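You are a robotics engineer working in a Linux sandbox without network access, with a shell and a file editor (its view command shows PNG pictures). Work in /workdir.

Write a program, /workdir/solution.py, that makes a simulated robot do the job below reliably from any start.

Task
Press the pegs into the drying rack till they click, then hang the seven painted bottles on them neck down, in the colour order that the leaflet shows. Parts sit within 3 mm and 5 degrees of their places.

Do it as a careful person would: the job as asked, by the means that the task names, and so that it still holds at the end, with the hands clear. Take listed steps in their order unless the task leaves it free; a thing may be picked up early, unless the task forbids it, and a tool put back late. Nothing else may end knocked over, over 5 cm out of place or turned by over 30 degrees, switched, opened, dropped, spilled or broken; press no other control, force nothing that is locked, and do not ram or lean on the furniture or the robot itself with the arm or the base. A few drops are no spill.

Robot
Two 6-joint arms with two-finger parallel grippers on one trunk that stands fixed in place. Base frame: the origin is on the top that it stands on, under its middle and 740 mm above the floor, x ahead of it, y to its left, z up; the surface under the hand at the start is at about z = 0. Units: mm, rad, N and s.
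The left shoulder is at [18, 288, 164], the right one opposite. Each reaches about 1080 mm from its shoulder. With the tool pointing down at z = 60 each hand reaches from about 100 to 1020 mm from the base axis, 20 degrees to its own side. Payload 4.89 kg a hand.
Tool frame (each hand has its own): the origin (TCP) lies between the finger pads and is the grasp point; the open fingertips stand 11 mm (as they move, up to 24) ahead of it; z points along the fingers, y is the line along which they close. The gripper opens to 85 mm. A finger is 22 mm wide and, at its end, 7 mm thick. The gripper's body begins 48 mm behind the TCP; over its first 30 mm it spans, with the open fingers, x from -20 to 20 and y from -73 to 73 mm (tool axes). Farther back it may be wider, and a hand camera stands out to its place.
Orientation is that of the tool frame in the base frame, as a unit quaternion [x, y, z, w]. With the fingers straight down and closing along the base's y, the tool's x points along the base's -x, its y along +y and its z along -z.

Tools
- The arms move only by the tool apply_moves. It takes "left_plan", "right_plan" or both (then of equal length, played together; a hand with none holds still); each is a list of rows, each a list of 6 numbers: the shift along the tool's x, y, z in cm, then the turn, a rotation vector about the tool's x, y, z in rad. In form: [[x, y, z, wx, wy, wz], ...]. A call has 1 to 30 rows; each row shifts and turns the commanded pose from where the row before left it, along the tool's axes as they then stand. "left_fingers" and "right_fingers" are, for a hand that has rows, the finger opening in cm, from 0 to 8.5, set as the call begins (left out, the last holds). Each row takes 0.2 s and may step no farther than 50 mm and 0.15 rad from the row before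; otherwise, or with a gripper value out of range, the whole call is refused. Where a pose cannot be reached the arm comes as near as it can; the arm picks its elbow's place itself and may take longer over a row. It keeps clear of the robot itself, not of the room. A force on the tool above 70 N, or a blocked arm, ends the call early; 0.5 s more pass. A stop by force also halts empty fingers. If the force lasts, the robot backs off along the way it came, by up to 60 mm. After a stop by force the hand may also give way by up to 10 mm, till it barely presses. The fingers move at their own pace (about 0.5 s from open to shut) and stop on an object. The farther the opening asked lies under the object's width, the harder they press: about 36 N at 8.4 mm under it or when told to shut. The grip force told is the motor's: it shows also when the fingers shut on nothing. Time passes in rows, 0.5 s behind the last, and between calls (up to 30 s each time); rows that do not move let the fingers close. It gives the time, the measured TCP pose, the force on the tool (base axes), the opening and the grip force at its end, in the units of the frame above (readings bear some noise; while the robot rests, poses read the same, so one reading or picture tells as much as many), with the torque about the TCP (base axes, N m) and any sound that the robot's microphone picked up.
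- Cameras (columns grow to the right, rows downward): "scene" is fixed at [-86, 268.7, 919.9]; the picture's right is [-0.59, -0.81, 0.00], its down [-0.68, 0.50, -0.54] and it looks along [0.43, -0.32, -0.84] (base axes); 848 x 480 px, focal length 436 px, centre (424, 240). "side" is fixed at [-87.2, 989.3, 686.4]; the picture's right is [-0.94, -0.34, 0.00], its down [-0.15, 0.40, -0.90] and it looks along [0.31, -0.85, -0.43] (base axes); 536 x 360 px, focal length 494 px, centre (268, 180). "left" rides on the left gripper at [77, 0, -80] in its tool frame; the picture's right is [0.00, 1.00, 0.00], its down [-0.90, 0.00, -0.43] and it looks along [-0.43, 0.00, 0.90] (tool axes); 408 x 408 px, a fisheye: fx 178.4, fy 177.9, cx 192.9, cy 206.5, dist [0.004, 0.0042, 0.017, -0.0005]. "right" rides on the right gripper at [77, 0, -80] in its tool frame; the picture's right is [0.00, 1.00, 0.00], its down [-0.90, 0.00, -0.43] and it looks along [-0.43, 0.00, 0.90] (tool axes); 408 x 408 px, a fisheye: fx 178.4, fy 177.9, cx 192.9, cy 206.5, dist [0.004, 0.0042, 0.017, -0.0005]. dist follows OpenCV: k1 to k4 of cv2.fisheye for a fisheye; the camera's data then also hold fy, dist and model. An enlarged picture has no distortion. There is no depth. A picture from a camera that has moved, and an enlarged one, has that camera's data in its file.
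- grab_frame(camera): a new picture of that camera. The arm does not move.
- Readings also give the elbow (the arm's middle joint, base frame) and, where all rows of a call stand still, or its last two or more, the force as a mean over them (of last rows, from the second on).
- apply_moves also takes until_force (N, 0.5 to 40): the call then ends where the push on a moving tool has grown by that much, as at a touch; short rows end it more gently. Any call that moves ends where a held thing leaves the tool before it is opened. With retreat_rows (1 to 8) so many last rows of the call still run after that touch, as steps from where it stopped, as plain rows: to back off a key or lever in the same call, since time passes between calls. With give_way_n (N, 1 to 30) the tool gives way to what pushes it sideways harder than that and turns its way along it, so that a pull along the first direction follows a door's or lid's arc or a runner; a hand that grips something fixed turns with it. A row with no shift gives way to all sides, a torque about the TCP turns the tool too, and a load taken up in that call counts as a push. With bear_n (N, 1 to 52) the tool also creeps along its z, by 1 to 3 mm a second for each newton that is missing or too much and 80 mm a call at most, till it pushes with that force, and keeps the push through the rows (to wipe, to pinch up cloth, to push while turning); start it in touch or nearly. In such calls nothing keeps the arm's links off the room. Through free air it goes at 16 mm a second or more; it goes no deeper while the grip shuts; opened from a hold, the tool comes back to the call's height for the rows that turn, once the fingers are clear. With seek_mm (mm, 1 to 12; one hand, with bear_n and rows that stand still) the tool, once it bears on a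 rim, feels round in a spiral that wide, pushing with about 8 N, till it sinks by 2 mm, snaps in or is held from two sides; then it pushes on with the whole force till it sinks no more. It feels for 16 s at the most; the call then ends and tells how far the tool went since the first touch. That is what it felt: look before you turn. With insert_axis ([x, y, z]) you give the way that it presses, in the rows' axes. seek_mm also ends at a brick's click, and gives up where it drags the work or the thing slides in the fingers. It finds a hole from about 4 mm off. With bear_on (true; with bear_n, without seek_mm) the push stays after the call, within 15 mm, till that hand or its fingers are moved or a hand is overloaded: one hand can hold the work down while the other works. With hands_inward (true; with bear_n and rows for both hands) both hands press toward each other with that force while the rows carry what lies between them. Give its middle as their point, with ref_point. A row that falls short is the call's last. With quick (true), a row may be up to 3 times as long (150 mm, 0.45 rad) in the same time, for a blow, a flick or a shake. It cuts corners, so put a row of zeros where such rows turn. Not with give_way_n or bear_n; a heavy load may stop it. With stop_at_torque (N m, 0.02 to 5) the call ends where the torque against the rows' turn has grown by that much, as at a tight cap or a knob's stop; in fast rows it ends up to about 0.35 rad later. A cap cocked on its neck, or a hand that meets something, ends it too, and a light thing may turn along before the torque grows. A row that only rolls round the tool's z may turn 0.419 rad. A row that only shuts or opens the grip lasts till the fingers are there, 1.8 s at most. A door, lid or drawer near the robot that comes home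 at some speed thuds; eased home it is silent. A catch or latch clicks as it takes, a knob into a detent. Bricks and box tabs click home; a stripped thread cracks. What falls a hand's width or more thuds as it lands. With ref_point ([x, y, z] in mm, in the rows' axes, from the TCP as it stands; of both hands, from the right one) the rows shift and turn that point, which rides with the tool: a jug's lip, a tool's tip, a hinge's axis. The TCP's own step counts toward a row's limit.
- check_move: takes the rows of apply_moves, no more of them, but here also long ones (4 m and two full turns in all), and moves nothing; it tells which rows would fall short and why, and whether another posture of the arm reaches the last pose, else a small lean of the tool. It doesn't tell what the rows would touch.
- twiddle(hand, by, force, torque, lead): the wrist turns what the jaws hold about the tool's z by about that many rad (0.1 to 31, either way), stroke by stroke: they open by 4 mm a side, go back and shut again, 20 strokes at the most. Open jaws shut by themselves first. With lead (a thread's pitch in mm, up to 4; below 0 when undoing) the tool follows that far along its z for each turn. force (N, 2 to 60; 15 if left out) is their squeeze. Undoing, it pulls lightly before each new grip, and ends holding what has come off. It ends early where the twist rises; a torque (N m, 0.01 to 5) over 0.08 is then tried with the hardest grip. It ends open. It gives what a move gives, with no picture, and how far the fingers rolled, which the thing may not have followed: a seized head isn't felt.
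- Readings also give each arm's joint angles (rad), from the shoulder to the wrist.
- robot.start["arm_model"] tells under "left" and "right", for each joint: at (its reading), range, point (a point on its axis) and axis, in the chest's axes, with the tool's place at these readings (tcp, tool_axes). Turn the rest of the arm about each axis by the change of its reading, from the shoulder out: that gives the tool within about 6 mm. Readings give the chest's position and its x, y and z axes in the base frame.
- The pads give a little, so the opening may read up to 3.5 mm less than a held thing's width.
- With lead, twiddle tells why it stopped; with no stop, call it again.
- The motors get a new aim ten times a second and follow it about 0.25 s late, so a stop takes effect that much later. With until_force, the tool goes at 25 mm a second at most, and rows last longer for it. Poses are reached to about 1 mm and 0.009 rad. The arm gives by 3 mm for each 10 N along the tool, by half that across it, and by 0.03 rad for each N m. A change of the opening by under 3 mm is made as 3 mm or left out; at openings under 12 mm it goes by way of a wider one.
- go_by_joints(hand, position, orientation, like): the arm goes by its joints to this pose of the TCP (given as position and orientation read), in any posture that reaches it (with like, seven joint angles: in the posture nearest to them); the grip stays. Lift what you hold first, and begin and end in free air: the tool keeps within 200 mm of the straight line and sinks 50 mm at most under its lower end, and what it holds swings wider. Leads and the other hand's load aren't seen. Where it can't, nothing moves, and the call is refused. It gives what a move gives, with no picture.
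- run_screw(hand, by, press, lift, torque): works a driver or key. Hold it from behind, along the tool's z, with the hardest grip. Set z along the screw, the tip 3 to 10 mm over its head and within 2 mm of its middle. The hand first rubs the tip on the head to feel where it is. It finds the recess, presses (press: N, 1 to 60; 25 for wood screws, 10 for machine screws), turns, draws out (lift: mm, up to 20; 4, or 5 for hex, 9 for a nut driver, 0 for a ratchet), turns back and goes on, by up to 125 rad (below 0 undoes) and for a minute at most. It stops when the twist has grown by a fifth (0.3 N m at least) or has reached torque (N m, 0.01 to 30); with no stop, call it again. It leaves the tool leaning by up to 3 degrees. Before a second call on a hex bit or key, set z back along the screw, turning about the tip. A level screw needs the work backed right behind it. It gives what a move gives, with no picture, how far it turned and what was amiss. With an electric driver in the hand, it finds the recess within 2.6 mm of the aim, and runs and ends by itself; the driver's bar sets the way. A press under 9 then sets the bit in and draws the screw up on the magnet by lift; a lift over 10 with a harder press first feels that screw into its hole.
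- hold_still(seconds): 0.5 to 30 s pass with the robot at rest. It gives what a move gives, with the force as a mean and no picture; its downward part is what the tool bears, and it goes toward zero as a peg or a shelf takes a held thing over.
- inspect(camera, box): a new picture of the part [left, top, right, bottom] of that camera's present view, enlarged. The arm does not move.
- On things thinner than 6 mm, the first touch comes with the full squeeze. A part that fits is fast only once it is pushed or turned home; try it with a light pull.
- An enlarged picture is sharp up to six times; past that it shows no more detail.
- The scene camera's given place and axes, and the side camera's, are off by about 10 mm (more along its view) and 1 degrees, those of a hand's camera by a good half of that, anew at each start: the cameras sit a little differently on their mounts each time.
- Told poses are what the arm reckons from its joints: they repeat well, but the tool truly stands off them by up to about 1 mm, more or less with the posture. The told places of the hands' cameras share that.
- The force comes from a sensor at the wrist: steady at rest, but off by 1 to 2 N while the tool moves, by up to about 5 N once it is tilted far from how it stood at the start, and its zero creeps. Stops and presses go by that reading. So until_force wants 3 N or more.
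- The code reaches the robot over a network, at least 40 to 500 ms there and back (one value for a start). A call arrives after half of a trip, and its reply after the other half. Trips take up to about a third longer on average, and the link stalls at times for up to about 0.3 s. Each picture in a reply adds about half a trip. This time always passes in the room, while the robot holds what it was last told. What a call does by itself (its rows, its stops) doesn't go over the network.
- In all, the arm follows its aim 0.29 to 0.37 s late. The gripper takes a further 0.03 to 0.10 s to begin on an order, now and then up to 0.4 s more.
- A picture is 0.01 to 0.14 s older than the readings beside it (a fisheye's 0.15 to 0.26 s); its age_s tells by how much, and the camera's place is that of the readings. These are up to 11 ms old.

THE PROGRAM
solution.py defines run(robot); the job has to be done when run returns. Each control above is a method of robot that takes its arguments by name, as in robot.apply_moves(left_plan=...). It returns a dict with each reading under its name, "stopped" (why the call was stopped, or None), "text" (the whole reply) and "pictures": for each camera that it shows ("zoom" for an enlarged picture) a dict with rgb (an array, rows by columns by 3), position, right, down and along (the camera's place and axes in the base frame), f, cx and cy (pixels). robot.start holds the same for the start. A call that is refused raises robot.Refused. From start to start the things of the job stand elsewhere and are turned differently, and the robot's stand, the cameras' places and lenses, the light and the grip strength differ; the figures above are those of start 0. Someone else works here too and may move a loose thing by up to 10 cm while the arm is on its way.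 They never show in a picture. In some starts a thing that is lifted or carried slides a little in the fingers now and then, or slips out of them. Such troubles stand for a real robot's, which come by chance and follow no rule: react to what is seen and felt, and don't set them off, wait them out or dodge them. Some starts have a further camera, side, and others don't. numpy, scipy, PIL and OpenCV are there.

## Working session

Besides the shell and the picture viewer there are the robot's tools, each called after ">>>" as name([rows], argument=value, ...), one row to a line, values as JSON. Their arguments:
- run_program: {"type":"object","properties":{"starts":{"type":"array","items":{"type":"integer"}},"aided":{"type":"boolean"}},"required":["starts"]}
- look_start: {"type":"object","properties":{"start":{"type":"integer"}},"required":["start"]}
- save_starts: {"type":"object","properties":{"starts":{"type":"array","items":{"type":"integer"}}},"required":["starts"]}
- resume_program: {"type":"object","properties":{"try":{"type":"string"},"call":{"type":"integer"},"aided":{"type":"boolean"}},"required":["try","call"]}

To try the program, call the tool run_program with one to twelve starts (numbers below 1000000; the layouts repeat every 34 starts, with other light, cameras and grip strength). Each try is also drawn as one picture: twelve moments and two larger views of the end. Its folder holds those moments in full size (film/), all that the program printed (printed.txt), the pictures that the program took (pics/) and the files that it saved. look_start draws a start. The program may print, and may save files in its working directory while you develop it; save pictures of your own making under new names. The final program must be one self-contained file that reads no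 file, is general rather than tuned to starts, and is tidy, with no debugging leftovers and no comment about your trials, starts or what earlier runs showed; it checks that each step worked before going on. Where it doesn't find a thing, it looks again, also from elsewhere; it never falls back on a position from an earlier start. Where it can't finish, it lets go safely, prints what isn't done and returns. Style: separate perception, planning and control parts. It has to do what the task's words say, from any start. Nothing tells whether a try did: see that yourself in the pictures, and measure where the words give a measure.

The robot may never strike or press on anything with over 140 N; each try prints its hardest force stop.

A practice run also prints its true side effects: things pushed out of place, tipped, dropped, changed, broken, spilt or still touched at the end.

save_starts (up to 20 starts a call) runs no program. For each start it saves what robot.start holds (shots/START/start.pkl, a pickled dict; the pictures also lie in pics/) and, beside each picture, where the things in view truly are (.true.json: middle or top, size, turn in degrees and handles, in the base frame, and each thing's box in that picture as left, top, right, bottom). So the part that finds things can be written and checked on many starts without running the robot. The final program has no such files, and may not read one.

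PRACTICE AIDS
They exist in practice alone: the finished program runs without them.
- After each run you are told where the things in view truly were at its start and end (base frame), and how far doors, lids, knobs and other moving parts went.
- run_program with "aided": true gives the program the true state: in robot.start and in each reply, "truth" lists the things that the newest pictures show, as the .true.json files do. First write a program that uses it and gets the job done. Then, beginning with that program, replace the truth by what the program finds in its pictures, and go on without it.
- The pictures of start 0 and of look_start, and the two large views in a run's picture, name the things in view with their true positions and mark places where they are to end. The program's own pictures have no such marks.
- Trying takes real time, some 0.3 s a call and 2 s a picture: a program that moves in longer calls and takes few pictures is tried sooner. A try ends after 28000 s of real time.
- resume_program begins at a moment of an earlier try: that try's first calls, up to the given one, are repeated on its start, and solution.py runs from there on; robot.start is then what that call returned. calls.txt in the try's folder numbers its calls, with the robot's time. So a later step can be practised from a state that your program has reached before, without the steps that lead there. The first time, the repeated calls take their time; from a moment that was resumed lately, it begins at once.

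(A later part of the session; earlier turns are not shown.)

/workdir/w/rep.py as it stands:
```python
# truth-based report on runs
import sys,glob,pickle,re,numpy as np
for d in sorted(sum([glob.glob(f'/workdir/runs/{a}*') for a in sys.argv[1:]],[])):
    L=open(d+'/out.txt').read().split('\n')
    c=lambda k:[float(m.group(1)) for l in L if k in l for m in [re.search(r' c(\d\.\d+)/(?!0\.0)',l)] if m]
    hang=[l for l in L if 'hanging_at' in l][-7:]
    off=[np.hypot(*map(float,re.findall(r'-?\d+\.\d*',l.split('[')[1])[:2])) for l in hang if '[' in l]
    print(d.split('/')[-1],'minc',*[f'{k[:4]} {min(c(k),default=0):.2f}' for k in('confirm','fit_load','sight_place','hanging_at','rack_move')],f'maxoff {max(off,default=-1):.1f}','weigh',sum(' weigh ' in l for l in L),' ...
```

>>> run_program(starts=[103,111,120,121,124,125,126,127,128,130,131,133], aided=true)

```text
start 103: the program ran to its end; ended at 987 s after 534 calls; force stops 0; side effects: none; picture: runs/015_start103/film.png
truly, at the start (base frame, mm): mini bottle middle [235.0, -170.0, 59.0], turned 1.0 degrees; mini bottle middle [310.0, -140.0, 59.0], turned 130.0 degrees; mini bottle middle [149.0, 96.0, 20.0], turned 91.0 degrees; mini bottle middle [234.0, -75.0, 59.0], turned 65.0 degrees; cordial bottle middle [527.0, -118.0, 65.0], turned 14.0 degrees; cordial bottle middle [299.0, 81.0, 74.0], turned 177.0 degrees; cordial bottle middle [475.0, -255.0, 65.0], turned -100.0 degrees; short peg middle [460.0, 101.0, 80.0], turned -90.0 degrees; short peg middle [460.0, 17.0, 80.0], turned -90.0 degrees; short peg middle [460.0, -25.0, 80.0], turned -90.0 degrees; short peg middle [460.0, -151.0, 80.0], turned -90.0 degrees; long peg middle [460.0, 59.0, 95.0], turned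 -90.0 degrees; long peg middle [460.0, -67.0, 95.0], turned -90.0 degrees; long peg middle [460.0, -109.0, 95.0], turned -90.0 degrees; drying rack leaflet middle [607.0, 157.0, 133.0], turned -90.0 degrees; bottle board middle [350.0, -25.0, 22.0], turned -90.0 degrees
truly, at the end (base frame, mm): mini bottle middle [246.0, 420.0, 98.0], turned 14.0 degrees; mini bottle middle [245.0, 351.0, 98.0], turned 125.0 degrees; mini bottle middle [245.0, 280.0, 98.0], turned -109.0 degrees; mini bottle middle [244.0, 210.0, 98.0], turned 117.0 degrees; cordial bottle middle [318.0, 384.0, 113.0], turned -146.0 degrees; cordial bottle middle [317.0, 315.0, 113.0], turned 64.0 degrees; cordial bottle middle [317.0, 246.0, 113.0], turned -79.0 degrees; short peg middle [244.0, 210.0, 75.0], turned -98.0 degrees; short peg middle [244.0, 420.0, 75.0], turned 135.0 degrees; short peg middle [244.0, 350.0, 75.0], turned -30.0 degrees; short peg middle [244.0, 280.0, 75.0], turned -45.0 degrees; long peg middle [316.0, 315.0, 90.0], turned -68.0 degrees; long peg middle [316.0, 385.0, 90.0], turned -31.0 degrees; long peg middle [316.0, 245.0, 90.0], turned -60.0 degrees; drying rack middle [280.0, 315.0, 14.0], turned -90.0 degrees; fingertip dauber middle [432.0, 475.0, 50.0], turned -90.0 degrees
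Setback: the pink mini bottle has left the right hand.
All pegs are pressed home and all bottles hang.
END 987

start 111: the program ran to its end; ended at 946 s after 470 calls; force stops 0; side effects: none; picture: runs/015_start111/film.png
truly, at the start (base frame, mm): mini bottle middle [250.0, -66.0, 59.0], turned -90.0 degrees; mini bottle middle [277.0, -165.0, 59.0], turned 101.0 degrees; mini bottle middle [211.0, 90.0, 59.0], turned -40.0 degrees; mini bottle middle [259.0, -1.0, 59.0], turned -147.0 degrees; cordial bottle middle [373.0, -258.0, 65.0], turned 171.0 degrees; cordial bottle middle [352.0, 36.0, 74.0], turned -132.0 degrees; cordial bottle middle [533.0, -224.0, 65.0], turned 62.0 degrees; short peg middle [460.0, 101.0, 80.0], turned -90.0 degrees; short peg middle [460.0, 17.0, 80.0], turned -90.0 degrees; short peg middle [460.0, -25.0, 80.0], turned -90.0 degrees; short peg middle [460.0, -151.0, 80.0], turned -90.0 degrees; long peg middle [460.0, 59.0, 95.0], turned -90.0 degrees; long peg middle [460.0, -67.0, 95.0], turned -90.0 degrees; long peg middle [460.0, -109.0, 95.0], turned -90.0 degrees; drying rack leaflet middle [611.0, 246.0, 133.0], turned -91.0 degrees; bottle board middle [350.0, -25.0, 22.0], turned -90.0 degrees
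truly, at the end (base frame, mm): mini bottle middle [244.0, 210.0, 98.0], turned -90.0 degrees; mini bottle middle [243.0, 350.0, 98.0], turned 169.0 degrees; mini bottle middle [244.0, 281.0, 98.0], turned -36.0 degrees; mini bottle middle [244.0, 421.0, 98.0], turned -168.0 degrees; cordial bottle middle [316.0, 245.0, 113.0], turned 38.0 degrees; cordial bottle middle [315.0, 315.0, 113.0], turned -18.0 degrees; cordial bottle middle [317.0, 385.0, 113.0], turned 148.0 degrees; short peg middle [244.0, 210.0, 75.0], turned -91.0 degrees; short peg middle [244.0, 420.0, 75.0], turned 136.0 degrees; short peg middle [244.0, 350.0, 75.0], turned -15.0 degrees; short peg middle [244.0, 280.0, 75.0], turned -45.0 degrees; long peg middle [316.0, 315.0, 90.0], turned -60.0 degrees; long peg middle [316.0, 385.0, 90.0], turned -31.0 degrees; long peg middle [316.0, 245.0, 90.0], turned -61.0 degrees; drying rack leaflet middle [611.0, 246.0, 133.0], turned -91.0 degrees; drying rack middle [280.0, 315.0, 14.0], turned -90.0 degrees
All pegs are pressed home and all bottles hang.
END 946

start 120: the program ran to its end; ended at 1141 s after 539 calls; force stops 0; side effects: none; picture: runs/015_start120/film.png
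truly, at the start (base frame, mm): mini bottle middle [413.0, 127.0, 59.0], turned 30.0 degrees; mini bottle middle [256.0, -106.0, 59.0], turned -26.0 degrees; mini bottle middle [344.0, 126.0, 59.0], turned 175.0 degrees; mini bottle middle [282.0, 38.0, 59.0], turned 1.0 degrees; cordial bottle middle [350.0, -15.0, 74.0], turned -73.0 degrees; cordial bottle middle [407.0, 58.0, 74.0], turned 10.0 degrees; cordial bottle middle [385.0, -261.0, 65.0], turned -39.0 degrees; short peg middle [461.0, 101.0, 80.0], turned -93.0 degrees; short peg middle [457.0, 17.0, 80.0], turned -93.0 degrees; short peg middle [454.0, -25.0, 80.0], turned -93.0 degrees; short peg middle [448.0, -150.0, 80.0], turned -93.0 degrees; long peg middle [459.0, 59.0, 95.0], turned -93.0 degrees; long peg middle [452.0, -66.0, 95.0], turned -93.0 degrees; long peg middle [450.0, -108.0, 95.0], turned -93.0 degrees; drying rack leaflet middle [616.0, 272.0, 133.0], turned -90.0 degrees; fingertip dauber middle [432.0, 475.0, 50.0], turned -90.0 degrees
truly, at the end (base frame, mm): mini bottle middle [246.0, 210.0, 98.0], turned 180.0 degrees; mini bottle middle [244.0, 350.0, 98.0], turned -48.0 degrees; mini bottle middle [243.0, 280.0, 98.0], turned 128.0 degrees; mini bottle middle [244.0, 420.0, 98.0], turned -4.0 degrees; cordial bottle middle [317.0, 384.0, 113.0], turned -47.0 degrees; cordial bottle middle [316.0, 313.0, 113.0], turned -146.0 degrees; cordial bottle middle [317.0, 244.0, 113.0], turned -140.0 degrees; short peg middle [244.0, 210.0, 75.0], turned -96.0 degrees; short peg middle [244.0, 420.0, 75.0], turned -174.0 degrees; short peg middle [244.0, 350.0, 75.0], turned 177.0 degrees; short peg middle [244.0, 280.0, 75.0], turned -62.0 degrees; long peg middle [316.0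, 315.0, 90.0], turned -66.0 degrees; long peg middle [316.0, 385.0, 90.0], turned -34.0 degrees; long peg middle [316.0, 245.0, 90.0], turned -63.0 degrees; bottle board middle [344.0, -19.0, 22.0], turned -93.0 degrees
Setback: the pink mini bottle has left the right hand.
All pegs are pressed home and all bottles hang.
END 1141

start 121: the program ran to its end; ended at 865 s after 485 calls; force stops 0; side effects: none; picture: runs/015_start121/film.png
truly, at the start (base frame, mm): mini bottle middle [250.0, -66.0, 59.0], turned -90.0 degrees; mini bottle middle [142.0, -270.0, 20.0], turned -89.0 degrees; mini bottle middle [217.0, 101.0, 59.0], turned -53.0 degrees; mini bottle middle [280.0, 19.0, 59.0], turned -176.0 degrees; cordial bottle middle [396.0, -132.0, 74.0], turned -169.0 degrees; cordial bottle middle [407.0, 58.0, 74.0], turned 120.0 degrees; cordial bottle middle [460.0, -238.0, 65.0], turned -114.0 degrees; short peg middle [460.0, 101.0, 80.0], turned -90.0 degrees; short peg middle [460.0, 17.0, 80.0], turned -90.0 degrees; short peg middle [460.0, -25.0, 80.0], turned -90.0 degrees; short peg middle [460.0, -151.0, 80.0], turned -90.0 degrees; long peg middle [460.0, 59.0, 95.0], turned -90.0 degrees; long peg middle [460.0, -67.0, 95.0], turned -90.0 degrees; long peg middle [460.0, -109.0, 95.0], turned -90.0 degrees; drying rack leaflet middle [605.0, 150.0, 133.0], turned -90.0 degrees; bottle board middle [350.0, -25.0, 22.0], turned -90.0 degrees
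truly, at the end (base frame, mm): mini bottle middle [244.0, 211.0, 98.0], turned -90.0 degrees; mini bottle middle [244.0, 350.0, 98.0], turned 95.0 degrees; mini bottle middle [243.0, 280.0, 98.0], turned -37.0 degrees; mini bottle middle [245.0, 421.0, 98.0], turned -168.0 degrees; cordial bottle middle [317.0, 385.0, 113.0], turned 33.0 degrees; cordial bottle middle [318.0, 315.0, 113.0], turned 90.0 degrees; cordial bottle middle [316.0, 245.0, 113.0], turned -43.0 degrees; short peg middle [244.0, 210.0, 75.0], turned -77.0 degrees; short peg middle [244.0, 420.0, 75.0], turned -120.0 degrees; short peg middle [244.0, 350.0, 75.0], turned -60.0 degrees; short peg middle [244.0, 280.0, 75.0], turned -45.0 degrees; long peg middle [316.0, 385.0, 90.0], turned -45.0 degrees; long peg middle [316.0, 315.0, 90.0], turned -47.0 degrees; long peg middle [316.0, 245.0, 90.0], turned -60.0 degrees; drying rack leaflet middle [605.0, 150.0, 133.0], turned -90.0 degrees; drying rack middle [280.0, 315.0, 14.0], turned -90.0 degrees
All pegs are pressed home and all bottles hang.
END 865

start 124: the program ran to its end; ended at 1009 s after 484 calls; force stops 0; side effects: none; picture: runs/015_start124/film.png
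truly, at the start (base frame, mm): mini bottle middle [426.0, 58.0, 20.0], turned -3.0 degrees; mini bottle middle [292.0, -400.0, 19.0], turned 0.0 degrees; mini bottle middle [217.0, -59.0, 59.0], turned -5.0 degrees; mini bottle middle [292.0, -193.0, 59.0], turned 27.0 degrees; cordial bottle middle [373.0, -287.0, 74.0], turned 89.0 degrees; cordial bottle middle [330.0, -103.0, 74.0], turned -2.0 degrees; cordial bottle middle [415.0, -391.0, 65.0], turned -140.0 degrees; short peg middle [460.0, -49.0, 80.0], turned -90.0 degrees; short peg middle [460.0, -133.0, 80.0], turned -90.0 degrees; short peg middle [460.0, -175.0, 80.0], turned -90.0 degrees; short peg middle [460.0, -301.0, 80.0], turned -90.0 degrees; long peg middle [460.0, -91.0, 95.0], turned -90.0 degrees; long peg middle [460.0, -217.0, 95.0], turned -90.0 degrees; long peg middle [460.0, -259.0, 95.0], turned -90.0 degrees; drying rack leaflet middle [608.0, 106.0, 133.0], turned -89.0 degrees; bottle board middle [350.0, -175.0, 22.0], turned -90.0 degrees
truly, at the end (base frame, mm): mini bottle middle [243.0, 271.0, 98.0], turned 5.0 degrees; mini bottle middle [244.0, 200.0, 98.0], turned -150.0 degrees; mini bottle middle [244.0, 130.0, 98.0], turned -115.0 degrees; mini bottle middle [244.0, 60.0, 98.0], turned 137.0 degrees; cordial bottle middle [316.0, 235.0, 113.0], turned 106.0 degrees; cordial bottle middle [316.0, 166.0, 113.0], turned -178.0 degrees; cordial bottle middle [316.0, 95.0, 113.0], turned -81.0 degrees; short peg middle [244.0, 200.0, 75.0], turned -60.0 degrees; short peg middle [244.0, 130.0, 75.0], turned -45.0 degrees; short peg middle [244.0, 60.0, 75.0], turned -44.0 degrees; short peg middle [244.0, 270.0, 75.0], turned -28.0 degrees; long peg middle [316.0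, 235.0, 90.0], turned -60.0 degrees; long peg middle [316.0, 165.0, 90.0], turned -45.0 degrees; long peg middle [316.0, 95.0, 90.0], turned -45.0 degrees; drying rack middle [280.0, 165.0, 14.0], turned -90.0 degrees; fingertip dauber middle [431.0, 325.0, 50.0], turned -90.0 degrees
All pegs are pressed home and all bottles hang.
END 1009

start 125: the program ran to its end; ended at 1156 s after 753 calls; force stops 0; side effects: none; picture: runs/015_start125/film.png
truly, at the start (base frame, mm): mini bottle middle [276.0, -571.0, 59.0], turned -45.0 degrees; mini bottle middle [233.0, -680.0, 59.0], turned -80.0 degrees; mini bottle middle [229.0, -384.0, 59.0], turned 30.0 degrees; mini bottle middle [241.0, -463.0, 59.0], turned 12.0 degrees; cordial bottle middle [524.0, -710.0, 65.0], turned 40.0 degrees; cordial bottle middle [363.0, -394.0, 74.0], turned -134.0 degrees; cordial bottle middle [344.0, -679.0, 74.0], turned 130.0 degrees; short peg middle [460.0, -399.0, 80.0], turned -90.0 degrees; short peg middle [460.0, -483.0, 80.0], turned -90.0 degrees; short peg middle [460.0, -525.0, 80.0], turned -90.0 degrees; short peg middle [460.0, -651.0, 80.0], turned -90.0 degrees; long peg middle [460.0, -441.0, 95.0], turned -90.0 degrees; long peg middle [460.0, -567.0, 95.0], turned -90.0 degrees; long peg middle [460.0, -609.0, 95.0], turned -90.0 degrees; fingertip dauber middle [432.0, -25.0, 50.0], turned -90.0 degrees; bottle board middle [350.0, -525.0, 22.0], turned -90.0 degrees
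truly, at the end (base frame, mm): mini bottle middle [243.0, -291.0, 98.0], turned 91.0 degrees; mini bottle middle [245.0, -150.0, 98.0], turned 139.0 degrees; mini bottle middle [244.0, -221.0, 98.0], turned 120.0 degrees; mini bottle middle [245.0, -81.0, 98.0], turned -42.0 degrees; cordial bottle middle [315.0, -256.0, 113.0], turned 65.0 degrees; cordial bottle middle [315.0, -185.0, 113.0], turned -106.0 degrees; cordial bottle middle [317.0, -115.0, 113.0], turned -55.0 degrees; short peg middle [244.0, -80.0, 75.0], turned -30.0 degrees; short peg middle [244.0, -150.0, 75.0], turned -32.0 degrees; short peg middle [244.0, -290.0, 75.0], turned -66.0 degrees; short peg middle [244.0, -220.0, 75.0], turned -30.0 degrees; long peg middle [316.0, -185.0, 90.0], turned -46.0 degrees; long peg middle [316.0, -115.0, 90.0], turned -15.0 degrees; long peg middle [316.0, -255.0, 90.0], turned -45.0 degrees; drying rack middle [280.0, -185.0, 14.0], turned -90.0 degrees; fingertip dauber middle [432.0, -25.0, 50.0], turned -90.0 degrees
Setback: no part that is wanted next is in reach.
Setback: the black cordial bottle is not seen in its place.
All pegs are pressed home and all bottles hang.
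END 1156

start 126: the program ran to its end; ended at 948 s after 541 calls; force stops 0; side effects: none; picture: runs/015_start126/film.png
truly, at the start (base frame, mm): mini bottle middle [227.0, -595.0, 59.0], turned -163.0 degrees; mini bottle middle [222.0, -674.0, 59.0], turned -163.0 degrees; mini bottle middle [262.0, -389.0, 59.0], turned 34.0 degrees; mini bottle middle [274.0, -473.0, 59.0], turned 156.0 degrees; cordial bottle middle [368.0, -645.0, 74.0], turned -76.0 degrees; cordial bottle middle [347.0, -386.0, 74.0], turned -111.0 degrees; cordial bottle middle [395.0, -558.0, 74.0], turned -38.0 degrees; short peg middle [460.0, -399.0, 80.0], turned -90.0 degrees; short peg middle [460.0, -483.0, 80.0], turned -90.0 degrees; short peg middle [460.0, -525.0, 80.0], turned -90.0 degrees; short peg middle [460.0, -651.0, 80.0], turned -90.0 degrees; long peg middle [460.0, -441.0, 95.0], turned -90.0 degrees; long peg middle [460.0, -567.0, 95.0], turned -90.0 degrees; long peg middle [460.0, -609.0, 95.0], turned -90.0 degrees; fingertip dauber middle [432.0, -25.0, 50.0], turned -90.0 degrees; bottle board middle [350.0, -525.0, 22.0], turned -90.0 degrees
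truly, at the end (base frame, mm): mini bottle middle [243.0, -290.0, 98.0], turned -166.0 degrees; mini bottle middle [242.0, -150.0, 98.0], turned -157.0 degrees; mini bottle middle [244.0, -221.0, 98.0], turned -138.0 degrees; mini bottle middle [243.0, -81.0, 98.0], turned 89.0 degrees; cordial bottle middle [316.0, -255.0, 113.0], turned 151.0 degrees; cordial bottle middle [317.0, -186.0, 113.0], turned -147.0 degrees; cordial bottle middle [317.0, -115.0, 113.0], turned 124.0 degrees; short peg middle [244.0, -80.0, 75.0], turned -30.0 degrees; short peg middle [244.0, -150.0, 75.0], turned -33.0 degrees; short peg middle [244.0, -220.0, 75.0], turned -48.0 degrees; short peg middle [244.0, -290.0, 75.0], turned -46.0 degrees; long peg middle [316.0, -185.0, 90.0], turned -39.0 degrees; long peg middle [316.0, -255.0, 90.0], turned -50.0 degrees; long peg middle [316.0, -115.0, 90.0], turned -15.0 degrees; drying rack leaflet middle [616.0, -287.0, 133.0], turned -89.0 degrees; drying rack middle [280.0, -185.0, 14.0], turned -90.0 degrees
Setback: the pink mini bottle has left the right hand.
All pegs are pressed home and all bottles hang.
END 948

start 127: the program ran to its end; ended at 967 s after 484 calls; force stops 0; side effects: none; picture: runs/015_start127/film.png
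truly, at the start (base frame, mm): mini bottle middle [224.0, -424.0, 59.0], turned 147.0 degrees; mini bottle middle [233.0, -502.0, 59.0], turned 3.0 degrees; mini bottle middle [91.0, -206.0, 20.0], turned 89.0 degrees; mini bottle middle [200.0, -334.0, 59.0], turned -90.0 degrees; cordial bottle middle [354.0, -455.0, 74.0], turned -96.0 degrees; cordial bottle middle [222.0, -231.0, 74.0], turned 109.0 degrees; cordial bottle middle [487.0, -388.0, 65.0], turned 144.0 degrees; short peg middle [410.0, -249.0, 80.0], turned -90.0 degrees; short peg middle [410.0, -333.0, 80.0], turned -90.0 degrees; short peg middle [410.0, -375.0, 80.0], turned -90.0 degrees; short peg middle [410.0, -501.0, 80.0], turned -90.0 degrees; long peg middle [410.0, -291.0, 95.0], turned -90.0 degrees; long peg middle [410.0, -417.0, 95.0], turned -90.0 degrees; long peg middle [410.0, -459.0, 95.0], turned -90.0 degrees; drying rack leaflet middle [557.0, -82.0, 133.0], turned -90.0 degrees; fingertip dauber middle [382.0, 125.0, 50.0], turned -90.0 degrees
truly, at the end (base frame, mm): mini bottle middle [192.0, -141.0, 98.0], turned 109.0 degrees; mini bottle middle [193.0, -1.0, 98.0], turned -123.0 degrees; mini bottle middle [194.0, -70.0, 98.0], turned -172.0 degrees; mini bottle middle [194.0, 70.0, 98.0], turned -120.0 degrees; cordial bottle middle [266.0, -106.0, 113.0], turned 172.0 degrees; cordial bottle middle [265.0, -35.0, 113.0], turned 10.0 degrees; cordial bottle middle [265.0, 34.0, 113.0], turned -10.0 degrees; short peg middle [194.0, 70.0, 75.0], turned -29.0 degrees; short peg middle [194.0, 0.0, 75.0], turned -30.0 degrees; short peg middle [194.0, -70.0, 75.0], turned -30.0 degrees; short peg middle [194.0, -140.0, 75.0], turned 180.0 degrees; long peg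 middle [267.0, 35.0, 90.0], turned -46.0 degrees; long peg middle [266.0, -35.0, 90.0], turned -29.0 degrees; long peg middle [266.0, -105.0, 90.0], turned 164.0 degrees; drying rack middle [230.0, -35.0, 14.0], turned -90.0 degrees; drying rack leaflet middle [557.0, -82.0, 133.0], turned -90.0 degrees
All pegs are pressed home and all bottles hang.
END 967

start 128: the program ran to its end; ended at 874 s after 481 calls; force stops 0; side effects: none; picture: runs/015_start128/film.png
truly, at the start (base frame, mm): mini bottle middle [287.0, -249.0, 59.0], turned -89.0 degrees; mini bottle middle [397.0, -80.0, 59.0], turned -152.0 degrees; mini bottle middle [253.0, -74.0, 59.0], turned 71.0 degrees; mini bottle middle [318.0, -315.0, 59.0], turned 151.0 degrees; cordial bottle middle [337.0, -440.0, 65.0], turned -119.0 degrees; cordial bottle middle [257.0, -157.0, 74.0], turned -165.0 degrees; cordial bottle middle [370.0, -238.0, 74.0], turned 8.0 degrees; short peg middle [460.0, -99.0, 80.0], turned -90.0 degrees; short peg middle [460.0, -183.0, 80.0], turned -90.0 degrees; short peg middle [460.0, -225.0, 80.0], turned -90.0 degrees; short peg middle [460.0, -351.0, 80.0], turned -90.0 degrees; long peg middle [460.0, -141.0, 95.0], turned -90.0 degrees; long peg middle [460.0, -267.0, 95.0], turned -90.0 degrees; long peg middle [460.0, -309.0, 95.0], turned -90.0 degrees; drying rack leaflet middle [622.0, 22.0, 133.0], turned -91.0 degrees; bottle board middle [350.0, -225.0, 22.0], turned -90.0 degrees
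truly, at the end (base frame, mm): mini bottle middle [244.0, 221.0, 98.0], turned -106.0 degrees; mini bottle middle [244.0, 151.0, 98.0], turned 2.0 degrees; mini bottle middle [245.0, 80.0, 98.0], turned 154.0 degrees; mini bottle middle [243.0, 10.0, 98.0], turned -76.0 degrees; cordial bottle middle [317.0, 45.0, 113.0], turned -121.0 degrees; cordial bottle middle [317.0, 115.0, 113.0], turned 0.0 degrees; cordial bottle middle [315.0, 186.0, 113.0], turned 165.0 degrees; short peg middle [244.0, 220.0, 75.0], turned -45.0 degrees; short peg middle [244.0, 150.0, 75.0], turned -45.0 degrees; short peg middle [244.0, 80.0, 75.0], turned -45.0 degrees; short peg middle [244.0, 10.0, 75.0], turned -29.0 degrees; long peg middle [316.0, 185.0, 90.0], turned -60.0 degrees; long peg middle [316.0, 115.0, 90.0], turned -44.0 degrees; long peg middle [316.0, 45.0, 90.0], turned -45.0 degrees; fingertip dauber middle [431.0, 275.0, 50.0], turned -90.0 degrees; drying rack middle [280.0, 115.0, 14.0], turned -90.0 degrees
All pegs are pressed home and all bottles hang.
END 874

start 130: the program ran to its end; ended at 960 s after 476 calls; force stops 0; side effects: none; picture: runs/015_start130/film.png
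truly, at the start (base frame, mm): mini bottle middle [255.0, -183.0, 59.0], turned -81.0 degrees; mini bottle middle [223.0, -100.0, 59.0], turned -10.0 degrees; mini bottle middle [261.0, -258.0, 59.0], turned -179.0 degrees; mini bottle middle [293.0, -22.0, 59.0], turned -96.0 degrees; cordial bottle middle [437.0, -407.0, 65.0], turned -22.0 degrees; cordial bottle middle [182.0, -194.0, 74.0], turned -23.0 degrees; cordial bottle middle [284.0, -388.0, 65.0], turned -1.0 degrees; short peg middle [410.0, -49.0, 80.0], turned -90.0 degrees; short peg middle [410.0, -133.0, 80.0], turned -90.0 degrees; short peg middle [410.0, -175.0, 80.0], turned -90.0 degrees; short peg middle [410.0, -301.0, 80.0], turned -90.0 degrees; long peg middle [410.0, -91.0, 95.0], turned -90.0 degrees; long peg middle [410.0, -217.0, 95.0], turned -90.0 degrees; long peg middle [410.0, -259.0, 95.0], turned -90.0 degrees; drying rack leaflet middle [560.0, 36.0, 133.0], turned -89.0 degrees
truly, at the end (base frame, mm): mini bottle middle [193.0, 271.0, 98.0], turned -40.0 degrees; mini bottle middle [193.0, 201.0, 98.0], turned -111.0 degrees; mini bottle middle [195.0, 131.0, 98.0], turned -45.0 degrees; mini bottle middle [193.0, 60.0, 98.0], turned -100.0 degrees; cordial bottle middle [266.0, 96.0, 113.0], turned 157.0 degrees; cordial bottle middle [267.0, 165.0, 113.0], turned -157.0 degrees; cordial bottle middle [267.0, 235.0, 113.0], turned -165.0 degrees; short peg middle [194.0, 200.0, 75.0], turned -60.0 degrees; short peg middle [194.0, 130.0, 75.0], turned -45.0 degrees; short peg middle [194.0, 60.0, 75.0], turned -45.0 degrees; short peg middle [194.0, 270.0, 75.0], turned -13.0 degrees; long peg middle [266.0, 235.0, 90.0], turned -60.0 degrees; long peg middle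 [266.0, 165.0, 90.0], turned -45.0 degrees; long peg middle [266.0, 95.0, 90.0], turned -44.0 degrees; drying rack leaflet middle [560.0, 36.0, 133.0], turned -89.0 degrees; drying rack middle [230.0, 165.0, 14.0], turned -90.0 degrees
All pegs are pressed home and all bottles hang.
END 960

start 131: the program ran to its end; ended at 919 s after 488 calls; force stops 0; side effects: none; picture: runs/015_start131/film.png
truly, at the start (base frame, mm): mini bottle middle [288.0, -82.0, 59.0], turned -122.0 degrees; mini bottle middle [275.0, -270.0, 59.0], turned -128.0 degrees; mini bottle middle [264.0, -14.0, 59.0], turned 116.0 degrees; mini bottle middle [211.0, -93.0, 59.0], turned 46.0 degrees; cordial bottle middle [376.0, -246.0, 74.0], turned 165.0 degrees; cordial bottle middle [341.0, 6.0, 74.0], turned 134.0 degrees; cordial bottle middle [398.0, -90.0, 74.0], turned -120.0 degrees; short peg middle [460.0, 1.0, 80.0], turned -90.0 degrees; short peg middle [460.0, -83.0, 80.0], turned -90.0 degrees; short peg middle [460.0, -125.0, 80.0], turned -90.0 degrees; short peg middle [460.0, -251.0, 80.0], turned -90.0 degrees; long peg middle [460.0, -41.0, 95.0], turned -90.0 degrees; long peg middle [460.0, -167.0, 95.0], turned -90.0 degrees; long peg middle [460.0, -209.0, 95.0], turned -90.0 degrees; drying rack leaflet middle [622.0, 162.0, 133.0], turned -93.0 degrees; bottle board middle [350.0, -125.0, 22.0], turned -90.0 degrees
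truly, at the end (base frame, mm): mini bottle middle [244.0, 320.0, 98.0], turned 3.0 degrees; mini bottle middle [244.0, 250.0, 98.0], turned -54.0 degrees; mini bottle middle [244.0, 180.0, 98.0], turned 108.0 degrees; mini bottle middle [244.0, 111.0, 98.0], turned 179.0 degrees; cordial bottle middle [317.0, 146.0, 113.0], turned 0.0 degrees; cordial bottle middle [316.0, 214.0, 113.0], turned 91.0 degrees; cordial bottle middle [317.0, 285.0, 113.0], turned -44.0 degrees; short peg middle [244.0, 250.0, 75.0], turned -60.0 degrees; short peg middle [244.0, 180.0, 75.0], turned -59.0 degrees; short peg middle [244.0, 110.0, 75.0], turned -60.0 degrees; short peg middle [244.0, 320.0, 75.0], turned -29.0 degrees; long peg middle [316.0, 285.0, 90.0], turned -59.0 degrees; long peg middle [316.0, 215.0, 90.0], turned -44.0 degrees; long peg middle [316.0, 145.0, 90.0], turned -45.0 degrees; drying rack middle [280.0, 215.0, 14.0], turned -90.0 degrees; fingertip dauber middle [431.0, 375.0, 50.0], turned -90.0 degrees
All pegs are pressed home and all bottles hang.
END 919

start 133: the program ran to its end; ended at 864 s after 472 calls; force stops 0; side effects: none; picture: runs/015_start133/film.png
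truly, at the start (base frame, mm): mini bottle middle [218.0, -453.0, 59.0], turned 6.0 degrees; mini bottle middle [284.0, -570.0, 59.0], turned -146.0 degrees; mini bottle middle [250.0, -302.0, 59.0], turned -90.0 degrees; mini bottle middle [254.0, -359.0, 59.0], turned 77.0 degrees; cordial bottle middle [402.0, -450.0, 74.0], turned 43.0 degrees; cordial bottle middle [354.0, -362.0, 74.0], turned 56.0 degrees; cordial bottle middle [369.0, -640.0, 65.0], turned 74.0 degrees; short peg middle [460.0, -299.0, 80.0], turned -90.0 degrees; short peg middle [460.0, -383.0, 80.0], turned -90.0 degrees; short peg middle [460.0, -425.0, 80.0], turned -90.0 degrees; short peg middle [460.0, -551.0, 80.0], turned -90.0 degrees; long peg middle [460.0, -341.0, 95.0], turned -90.0 degrees; long peg middle [460.0, -467.0, 95.0], turned -90.0 degrees; long peg middle [460.0, -509.0, 95.0], turned -90.0 degrees; drying rack leaflet middle [611.0, -140.0, 133.0], turned -91.0 degrees; fingertip dauber middle [432.0, 75.0, 50.0], turned -90.0 degrees
truly, at the end (base frame, mm): mini bottle middle [244.0, -191.0, 98.0], turned 129.0 degrees; mini bottle middle [244.0, -51.0, 98.0], turned -138.0 degrees; mini bottle middle [244.0, -120.0, 98.0], turned -135.0 degrees; mini bottle middle [242.0, 20.0, 98.0], turned 57.0 degrees; cordial bottle middle [316.0, -17.0, 113.0], turned 76.0 degrees; cordial bottle middle [317.0, -85.0, 113.0], turned 65.0 degrees; cordial bottle middle [316.0, -155.0, 113.0], turned -14.0 degrees; short peg middle [244.0, 20.0, 75.0], turned -31.0 degrees; short peg middle [244.0, -50.0, 75.0], turned -29.0 degrees; short peg middle [244.0, -120.0, 75.0], turned -29.0 degrees; short peg middle [244.0, -190.0, 75.0], turned -30.0 degrees; long peg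 middle [316.0, -15.0, 90.0], turned -45.0 degrees; long peg middle [316.0, -85.0, 90.0], turned -31.0 degrees; long peg middle [316.0, -155.0, 90.0], turned -31.0 degrees; drying rack middle [280.0, -85.0, 14.0], turned -90.0 degrees; bottle board middle [348.0, -425.0, 22.0], turned -90.0 degrees
All pegs are pressed home and all bottles hang.
END 864
```

```bash
cd /workdir; python w/rep.py 015; for s in 103 120 126; do echo "== $s"; grep -n -B8 -A6 'Setback' runs/015_start$s/out.txt | cut -c1-230; done
```

```text
015_start103 minc conf 0.72 fit_ 0.48 sigh 0.72 hang 0.76 rack 0.93 maxoff 2.2 weigh 7 NO 0 | Setback: the pink mini bottle has left the right hand. OK END 987
015_start111 minc conf 0.77 fit_ 0.50 sigh 0.66 hang 0.75 rack 0.95 maxoff 1.4 weigh 7 NO 0 | OK END 946
015_start120 minc conf 0.71 fit_ 0.60 sigh 0.76 hang 0.73 rack 0.91 maxoff 1.9 weigh 7 NO 0 | Setback: the pink mini bottle has left the right hand. OK END 1141
015_start121 minc conf 0.74 fit_ 0.54 sigh 0.63 hang 0.74 rack 0.94 maxoff 1.4 weigh 7 NO 0 | OK END 865
015_start124 minc conf 0.72 fit_ 0.65 sigh 0.79 hang 0.76 rack 0.93 maxoff 1.8 weigh 8 NO 0 | OK END 1009
015_start125 minc conf 0.64 fit_ 0.67 sigh 0.69 hang 0.72 rack 0.93 maxoff 1.5 weigh 8 NO 0 | Setback: no part that is wanted next is in reach. Setback: the black cordial bottle is not seen in its place. OK END 1156
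015_start126 minc conf 0.81 fit_ 0.55 sigh 0.52 hang 0.67 rack 0.83 maxoff 1.6 weigh 7 NO 0 | Setback: the pink mini bottle has left the right hand. OK END 948
015_start127 minc conf 0.70 fit_ 0.53 sigh 0.67 hang 0.74 rack 0.91 maxoff 2.0 weigh 7 NO 0 | OK END 967
015_start128 minc conf 0.65 fit_ 0.48 sigh 0.72 hang 0.72 rack 0.86 maxoff 1.9 weigh 7 NO 0 | OK END 874
015_start130 minc conf 0.75 fit_ 0.50 sigh 0.68 hang 0.76 rack 0.95 maxoff 1.4 weigh 7 NO 0 | OK END 960
015_start131 minc conf 0.71 fit_ 0.65 sigh 0.64 hang 0.72 rack 0.85 maxoff 1.9 weigh 7 NO 0 | OK END 919
015_start133 minc conf 0.80 fit_ 0.61 sigh 0.71 hang 0.76 rack 0.96 maxoff 2.1 weigh 7 NO 4 | OK END 864
== 103
79-632 next_errand ==== 6 pink mini bottle [234. -76.  59.] right 91 [ 0.  0. -1.] > left [0. 0. 1.]
80-642 confirm c0.88/1.0 [0.6 1.3 0.5] err [0.7 0.7 0.5] tilt 0.1/0
81-666 fit_load 2 c0.55/1.9 foot [ 1.   0.8 -0.5] end [ 0.9  0.5 -0.5] err [ 0.6 -1.2  0.6] tilt 70.8/71
82-689 fit_load 1 c0.74/1.0 foot [-0.2 -0.   0.4] end [-0.4 -0.1  0.4] err [ 0.3 -1.4 -0.2] tilt 179.6/180
83-689 sight_place c0.92/1.0 [ 1.6 -0.3  0. ]
84-698 feel short [ 0.4 -0.4  8.8] F [ 0.3 -0.2  1. ] rot [ 2.1  5.6 -0. ]
85-702 next_errand ==== 3 pink mini bottle [ 236. -169.   59.] right 91 [ 0.  0. -1.] > left [0.3 0.  1. ]
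86-706 confirm c0.87/1.0 [-0.2 -0.1  0.4] err [1.  0.8 0.4] tilt 0.0/0
87:Setback: the pink mini bottle has left the right hand.
88-738 rack_move c0.95/2.2 [281.4 314.5  28.2] by [ 0.1 -0.4  0.2]
89-764 search ['black', 'pink', 'black', 'pink', 'white', 'blue', 'pink'] missing [] [('blue mini bottle', [150.0, 96.0, 20.0], 'L'), ('white mini bottle', [311.0, -140.0, 59.0], ''), ('pink mini bottle', [238.0, -166.0, 59.0], ''
90-764 next_errand ==== 3 pink mini bottle [ 238. -166.   59.] right 91 [ 0.  0. -1.] > left [-0.3  0.   1. ]
91-777 confirm c0.85/1.0 [-0.  -0.1  0.5] err [0.6 0.6 0.5] tilt 0.1/0
92-803 fit_load 2 c0.64/1.9 foot [ 0.5 -0.8  0.7] end [ 0.1 -0.6  0.7] err [0.5 1.4 0.6] tilt 64.5/64
93-826 fit_load 1 c0.83/1.0 foot [ 2.5 -0.2  1.9] end [2.6 0.  2. ] err [-0.3  0.2 -0.1] tilt 179.9/180
== 120
79-768 fit_load 2 c0.73/1.8 foot [-1.5 -1.4  2.3] end [-0.6 -1.   2.3] err [-0.4 -1.8  0.7] tilt 110.1/110
80-796 fit_load 1 c0.73/1.0 foot [-2.1  0.5  5.2] end [-2.8  0.5  5.2] err [ 0.3 -0.6 -0.5] tilt 179.7/178
81-796 sight_place c0.89/1.0 [-0.   0.9  0. ]
82-799 fit_load 1 c0.75/1.0 foot [-0.6  0.2  0.4] end [-0.9  0.2  0.4] err [ 0.3 -1.1 -0.8] tilt 179.5/178
83-799 sight_place c0.89/1.0 [-0.3  1.1  0. ]
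84-809 feel short [-1.8  1.4  8. ] F [-0.3 -0.8  2.1] rot [-1.   0.1  2. ]
85-813 next_errand ==== 3 pink mini bottle [282.  38.  59.] right 91 [ 0.  0. -1.] > left [-0.3  0.   1. ]
86-818 confirm c0.85/1.0 [ 0.1 -0.4  0.3] err [-0.3 -0.9  0.3] tilt 0.0/0
87:Setback: the pink mini bottle has left the right hand.
88-847 rack_move c0.95/2.1 [279.6 314.9  27.8] by [-0.2 -0.2  0. ]
89-886 search ['black', 'pink', 'black', 'pink', 'white', 'blue', 'pink'] missing [] [('white mini bottle', [256.0, -107.0, 59.0], ''), ('blue mini bottle', [344.0, 126.0, 59.0], ''), ('pink mini bottle', [281.0, 36.0, 59.0], '')]
90-886 next_errand ==== 3 pink mini bottle [281.  36.  59.] right 91 [ 0.  0. -1.] > left [-0.3  0.   1. ]
91-903 confirm c0.86/1.0 [-0.8 -0.3  0.3] err [-0.6 -0.5  0.3] tilt 0.1/0
92-932 fit_load 2 c0.73/1.9 foot [-1.4 -0.   1. ] end [-0.9  0.3  1. ] err [-0.2  1.1  0.2] tilt 52.6/52
93-959 fit_load 1 c0.82/1.0 foot [1.  0.4 1.7] end [0.7 0.6 1.6] err [-0.8  0.8  0.6] tilt 179.6/179
== 126
55-383 fit_load 1 c0.86/0.8 foot [-0.4 -0.7  0. ] end [-0.2 -0.8  0. ] err [ 0.7  0.7 -0.7] tilt 0.0/0
56-383 sight_place c0.86/1.0 [-0.7 -1.3  0. ]
57-387 weigh -0.6
58-390 feel short [ 0.1 -0.   4.7] F [-1.2  0.7  0.6] rot [-0.5 -0.2 -0. ]
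59-399 feel short [-0.2  1.  10.6] F [-1.2  0.6  0.6] rot [2.1 6.  0. ]
60-401 press True z 142.1 F [-0.9 -0.1 35.4]
61-403 next_errand ==== 3 pink mini bottle [ 274. -474.   59.] right 91 [ 0.3  0.  -1. ] > left [0. 0. 1.]
62-409 confirm c0.86/1.0 [1.5 0.1 0.5] err [ 0.5 -0.5  0.5] tilt 0.1/0
63:Setback: the pink mini bottle has left the right hand.
64-432 rack_move c0.84/2.7 [ 279.9 -185.1   27.9] by [-0.2  0.6 -0.1]
65-477 search ['black', 'pink', 'black', 'pink', 'white', 'blue', 'pink'] missing [] [('black cordial bottle', [396.0, -559.0, 74.0], ''), ('pink cordial bottle', [348.0, -387.0, 74.0], ''), ('black cordial bottle', [369.0, -645.0
66-477 next_errand ==== 3 pink mini bottle [ 277. -475.   59.] right 91 [ 0.3  0.  -1. ] > left [0. 0. 1.]
67-484 confirm c0.90/1.0 [-0.1  0.8  0.4] err [0.4 0.1 0.4] tilt 0.0/0
68-509 fit_load 2 c0.66/1.8 foot [-1.1 -1.5  3. ] end [-1.3 -1.3  2.9] err [0.9 1.6 2.4] tilt 120.0/120
69-528 fit_load 1 c0.77/1.0 foot [-1.9  0.6  2.3] end [-2.3  0.5  2.3] err [-0.1 -0.9  0.8] tilt 179.6/179
```

```bash
cd /workdir; grep -n -B6 -A6 'Setback' runs/015_start125/out.txt | cut -c1-400; grep -n 'search' runs/015_start125/out.txt | cut -c1-500
```

```text
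45-429 fit_load 1 c0.82/0.8 foot [-0.2  0.7  0.5] end [0.2 0.5 0.5] err [-0.8 -0.6  0.3] tilt 0.1/0
46-429 sight_place c0.77/1.0 [ 0.7 -0.1  0. ]
47-433 weigh -1.0
48-435 feel short [0.4 0.2 9.5] F [ 0.5  0.9 -4.1] rot [2.  0.5 0. ]
49-444 feel short [-0.1  1.1 15.9] F [-0.1  1.4  0.1] rot [ 0.4 -2.8 -0. ]
50-446 press True z 141.5 F [ 0.2  0.9 32.2]
51:Setback: no part that is wanted next is in reach.
52-463 rack_move c0.95/2.6 [ 279.1 -185.5   29. ] by [-0.2 -0.1  0.6]
53-550 search ['black', 'pink', 'black', 'pink', 'white', 'blue', 'pink'] missing [] [('pink cordial bottle', [362.0, -395.0, 74.0], ''), ('black cordial bottle', [552.0, -743.0, 24.0], 'L'), ('black cordial bottle', [344.0, -681.0, 74.0], ''), ('pink mini bottle', [275.0, -573.0, 59.0], ''), ('pink mini bottle', [240.0, -465.0, 59.0], ''), ('white mini bottle', [233.0, -681.0, 59.0], ''), ('blue 
54-550 next_errand ==== 6 short peg [ 460. -525.   80.] right 113 [ 0.  0. -1.] > right [ 0.  0. -1.]
55-555 confirm c0.74/1.0 [ 0.   0.2 -0.2] err [-0.1 -0.2 -0.7] tilt 0.0/0
56-572 fit_load 1 c0.84/0.8 foot [ 0.1 -0.4 -0.2] end [-0.3 -0.3 -0.2] err [-0.1 -0.6  0.4] tilt 0.2/0
57-572 sight_place c0.75/1.0 [-0.2  0.1  0. ]
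--
83-782 confirm c0.86/1.0 [-0.5 -0.1  0.5] err [-1.1 -1.2  0.5] tilt 0.0/0
84-808 fit_load 2 c0.80/1.9 foot [-0.   1.5  0. ] end [-1.  1.  0.] err [-0.2 -0.3  1.1] tilt 119.9/120
85-830 fit_load 1 c0.78/1.0 foot [ 0.  -0.8  0.5] end [-0.7 -1.2  0.5] err [-0.1  0.2 -0.1] tilt 179.9/179
86-830 sight_place c0.84/1.0 [ 0.3 -0.6 -0. ]
87-839 feel short [ 0.7 -0.4  8.2] F [-0.5 -0.4  0.6] rot [0.6 2.3 0. ]
88-843 next_errand ==== 2 black cordial bottle [ 552. -743.   24.] right 60 [-0.9  0.  -0.3] > left [0. 0. 1.]
89:Setback: the black cordial bottle is not seen in its place.
90-872 rack_move c0.93/2.1 [ 279.5 -185.    28.8] by [ 0.4  0.4 -0.2]
91-939 search ['black', 'pink', 'black', 'pink', 'white', 'blue', 'pink'] missing [] [('black cordial bottle', [523.0, -711.0, 65.0], ''), ('white mini bottle', [233.0, -682.0, 59.0], ''), ('pink mini bottle', [276.0, -573.0, 59.0], '')]
92-939 next_errand ==== 2 black cordial bottle [ 523. -711.   65.] right 121 [ 0.  0. -1.] > left [0. 0. 1.]
93-943 confirm c0.86/1.0 [-0.3  0.4  0. ] err [-1.4 -1.1  0.1] tilt 0.0/0
94-964 fit_load 2 c0.78/1.8 foot [-0.3  1.9  0.5] end [-0.7  1.2  0.5] err [-0.4 -0.1  1.3] tilt 102.0/102
95-987 fit_load 1 c0.87/1.0 foot [3.7 0.2 0.3] end [0.5 0.1 0.2] err [-0.2  0.1 -0.6] tilt 178.8/180
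2:177 search ['black', 'pink', 'black', 'pink', 'white', 'blue', 'pink'] missing [('short peg', ''), ('cordial bottle', 'black')] [('pink cordial bottle', [362.0, -395.0, 74.0], ''), ('black cordial bottle', [344.0, -680.0, 74.0], ''), ('blue mini bottle', [228.0, -385.0, 59.0], ''), ('pink mini bottle', [275.0, -572.0, 59.0], ''), ('white mini bottle', [233.0, -681.0, 59.0], ''), ('pink mini bottle', [241.0, -464.0, 59.0], '')]
53:550 search ['black', 'pink', 'black', 'pink', 'white', 'blue', 'pink'] missing [] [('pink cordial bottle', [362.0, -395.0, 74.0], ''), ('black cordial bottle', [552.0, -743.0, 24.0], 'L'), ('black cordial bottle', [344.0, -681.0, 74.0], ''), ('pink mini bottle', [275.0, -573.0, 59.0], ''), ('pink mini bottle', [240.0, -465.0, 59.0], ''), ('white mini bottle', [233.0, -681.0, 59.0], ''), ('blue mini bottle', [228.0, -386.0, 59.0], '')]
91:939 search ['black', 'pink', 'black', 'pink', 'white', 'blue', 'pink'] missing [] [('black cordial bottle', [523.0, -711.0, 65.0], ''), ('white mini bottle', [233.0, -682.0, 59.0], ''), ('pink mini bottle', [276.0, -573.0, 59.0], '')]
```

```bash
cd /workdir/w; cat ds2.py; cat q21.py; cat mont.py; cat ed.py
```

```text
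from ds import *
def get2(M,run):
    V,d,fx=data.load(M,f'/workdir/runs/{run}/log.pkl')
    for v,l in zip(V,d['log']): v.l=l
    for h,(m,t) in d['trims'].items(): fx[h].mount=m; fx[h].tint=t
    return V,d,fx
def mk(M,t):
    S={s.name:s for s in M.BOTTLES+M.PEGS}
    return M.Part(S[t[0]],t[1],t[2],*t[3:])
# bottle finder on the first overview of logged runs
from ds2 import *
import sys,glob,time
M=build()
for run in sorted(sum([glob.glob(f'/workdir/runs/{a}*/log.pkl') for a in sys.argv[1:]],[])):
    run=run.split('/')[-2]; V,d,fx=get2(M,run); T=[v for v in V if v.tag=='tile']; n=next(i for i,v in enumerate(V) if v.tag!='tile'); W=T[:n][-24:]
    tr={tuple(t['centre']):t for v in W for t in v.l['truth'] or [] if t['name'] in('mini bottle','cordial bottle')}
    feet=[(M.pose_of([60,y,0],M.X,M.Z),np.array([60,60,200])) for y in (420,-420)]
    B=M.Bench(d['rack'],d['plan'],d['slots']); P=M.standing_pegs(W,B.slots); t0=time.process_time()
    F=M.find_bottles(W,M.Room(P,B.fixtures()+feet))
    e=[min(M.norm(p.middle-np.array(c)) for c,t in tr.items() if t['name']==p.shape.name) for p in F]
    print(run,len(P),len(F),f'{max(e):.1f}',''.join(sorted(p.shape.name[0]+p.colour[:3] for p in F))=='cblacblacpinmblumpinmpinmwhi',''.join(c[:1] or '-' for c in M.read_plan(W,B.plan,M.part_balls(P+F))),round(time.process_time()-t0),flush=True)
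import sys,cv2,numpy as np
def mont(files,out,cols,scale=1.0,labels=None):
    ims=[cv2.imread(f) if isinstance(f,str) else f for f in files]
    h=max(i.shape[0] for i in ims); w=max(i.shape[1] for i in ims)
    rows=(len(ims)+cols-1)//cols
    M=np.zeros((rows*h,cols*w,3),np.uint8)
    for k,i in enumerate(ims):
        i=i.copy()
        if labels: cv2.putText(i,str(labels[k]),(5,20),0,0.7,(0,255,255),2)
        M[k//cols*h:k//cols*h+i.shape[0],k%cols*w:k%cols*w+i.shape[1]]=i
    if scale!=1: M=cv2.resize(M,None,fx=scale,fy=scale,interpolation=cv2.INTER_AREA if scale<1 else cv2.INTER_CUBIC)
    cv2.imwrite(out,M)
def sub(p,*pairs):
    p='/workdir/'+p; s=open(p).read()
    for a,b in zip(pairs[::2],pairs[1::2]):
        assert s.count(a)==1,(p,a,s.count(a)); s=s.replace(a,b)
    open(p,'w').write(s)
def between(p,a,b,new):
    p='/workdir/'+p; s=open(p).read(); i=s.index(a); j=s.index(b,i) if b else len(s)
    open(p,'w').write(s[:i]+new+s[j:])
```

```bash
cd /workdir; for d in runs/015_*; do echo $d $(grep -m1 ' search ' $d/out.txt | cut -c1-130); done
```

```text
runs/015_start103 86 search ['black', 'pink', 'black', 'pink', 'white', 'blue', 'pink'] missing [] [('pink cordial bottle', [300.0, 80.0, 74.0], '')
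runs/015_start111 94 search ['black', 'pink', 'black', 'pink', 'white', 'blue', 'pink'] missing [] [('black cordial bottle', [533.0, -223.0, 65.0],
runs/015_start120 116 search ['black', 'pink', 'black', 'pink', 'white', 'blue', 'pink'] missing [] [('black cordial bottle', [384.0, -262.0, 65.0],
runs/015_start121 74 search ['black', 'pink', 'black', 'pink', 'white', 'blue', 'pink'] missing [] [('pink cordial bottle', [408.0, 58.0, 74.0], '')
runs/015_start124 104 search ['black', 'pink', 'black', 'pink', 'white', 'blue', 'pink'] missing [] [('pink cordial bottle', [330.0, -103.0, 74.0],
runs/015_start125 177 search ['black', 'pink', 'black', 'pink', 'white', 'blue', 'pink'] missing [('short peg', ''), ('cordial bottle', 'black')] [(
runs/015_start126 102 search ['black', 'pink', 'black', 'pink', 'white', 'blue', 'pink'] missing [] [('black cordial bottle', [395.0, -559.0, 74.0],
runs/015_start127 103 search ['black', 'pink', 'black', 'pink', 'white', 'blue', 'pink'] missing [] [('black cordial bottle', [488.0, -388.0, 65.0],
runs/015_start128 80 search ['black', 'pink', 'black', 'pink', 'white', 'blue', 'pink'] missing [] [('pink cordial bottle', [257.0, -157.0, 74.0], '
runs/015_start130 92 search ['black', 'pink', 'black', 'pink', 'white', 'blue', 'pink'] missing [] [('pink cordial bottle', [183.0, -193.0, 74.0], '
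runs/015_start131 83 search ['black', 'pink', 'black', 'pink', 'white', 'blue', 'pink'] missing [] [('black cordial bottle', [398.0, -90.0, 74.0], '
runs/015_start133 106 search ['black', 'pink', 'black', 'pink', 'white', 'blue', 'pink'] missing [] [('pink cordial bottle', [354.0, -363.0, 74.0],
```

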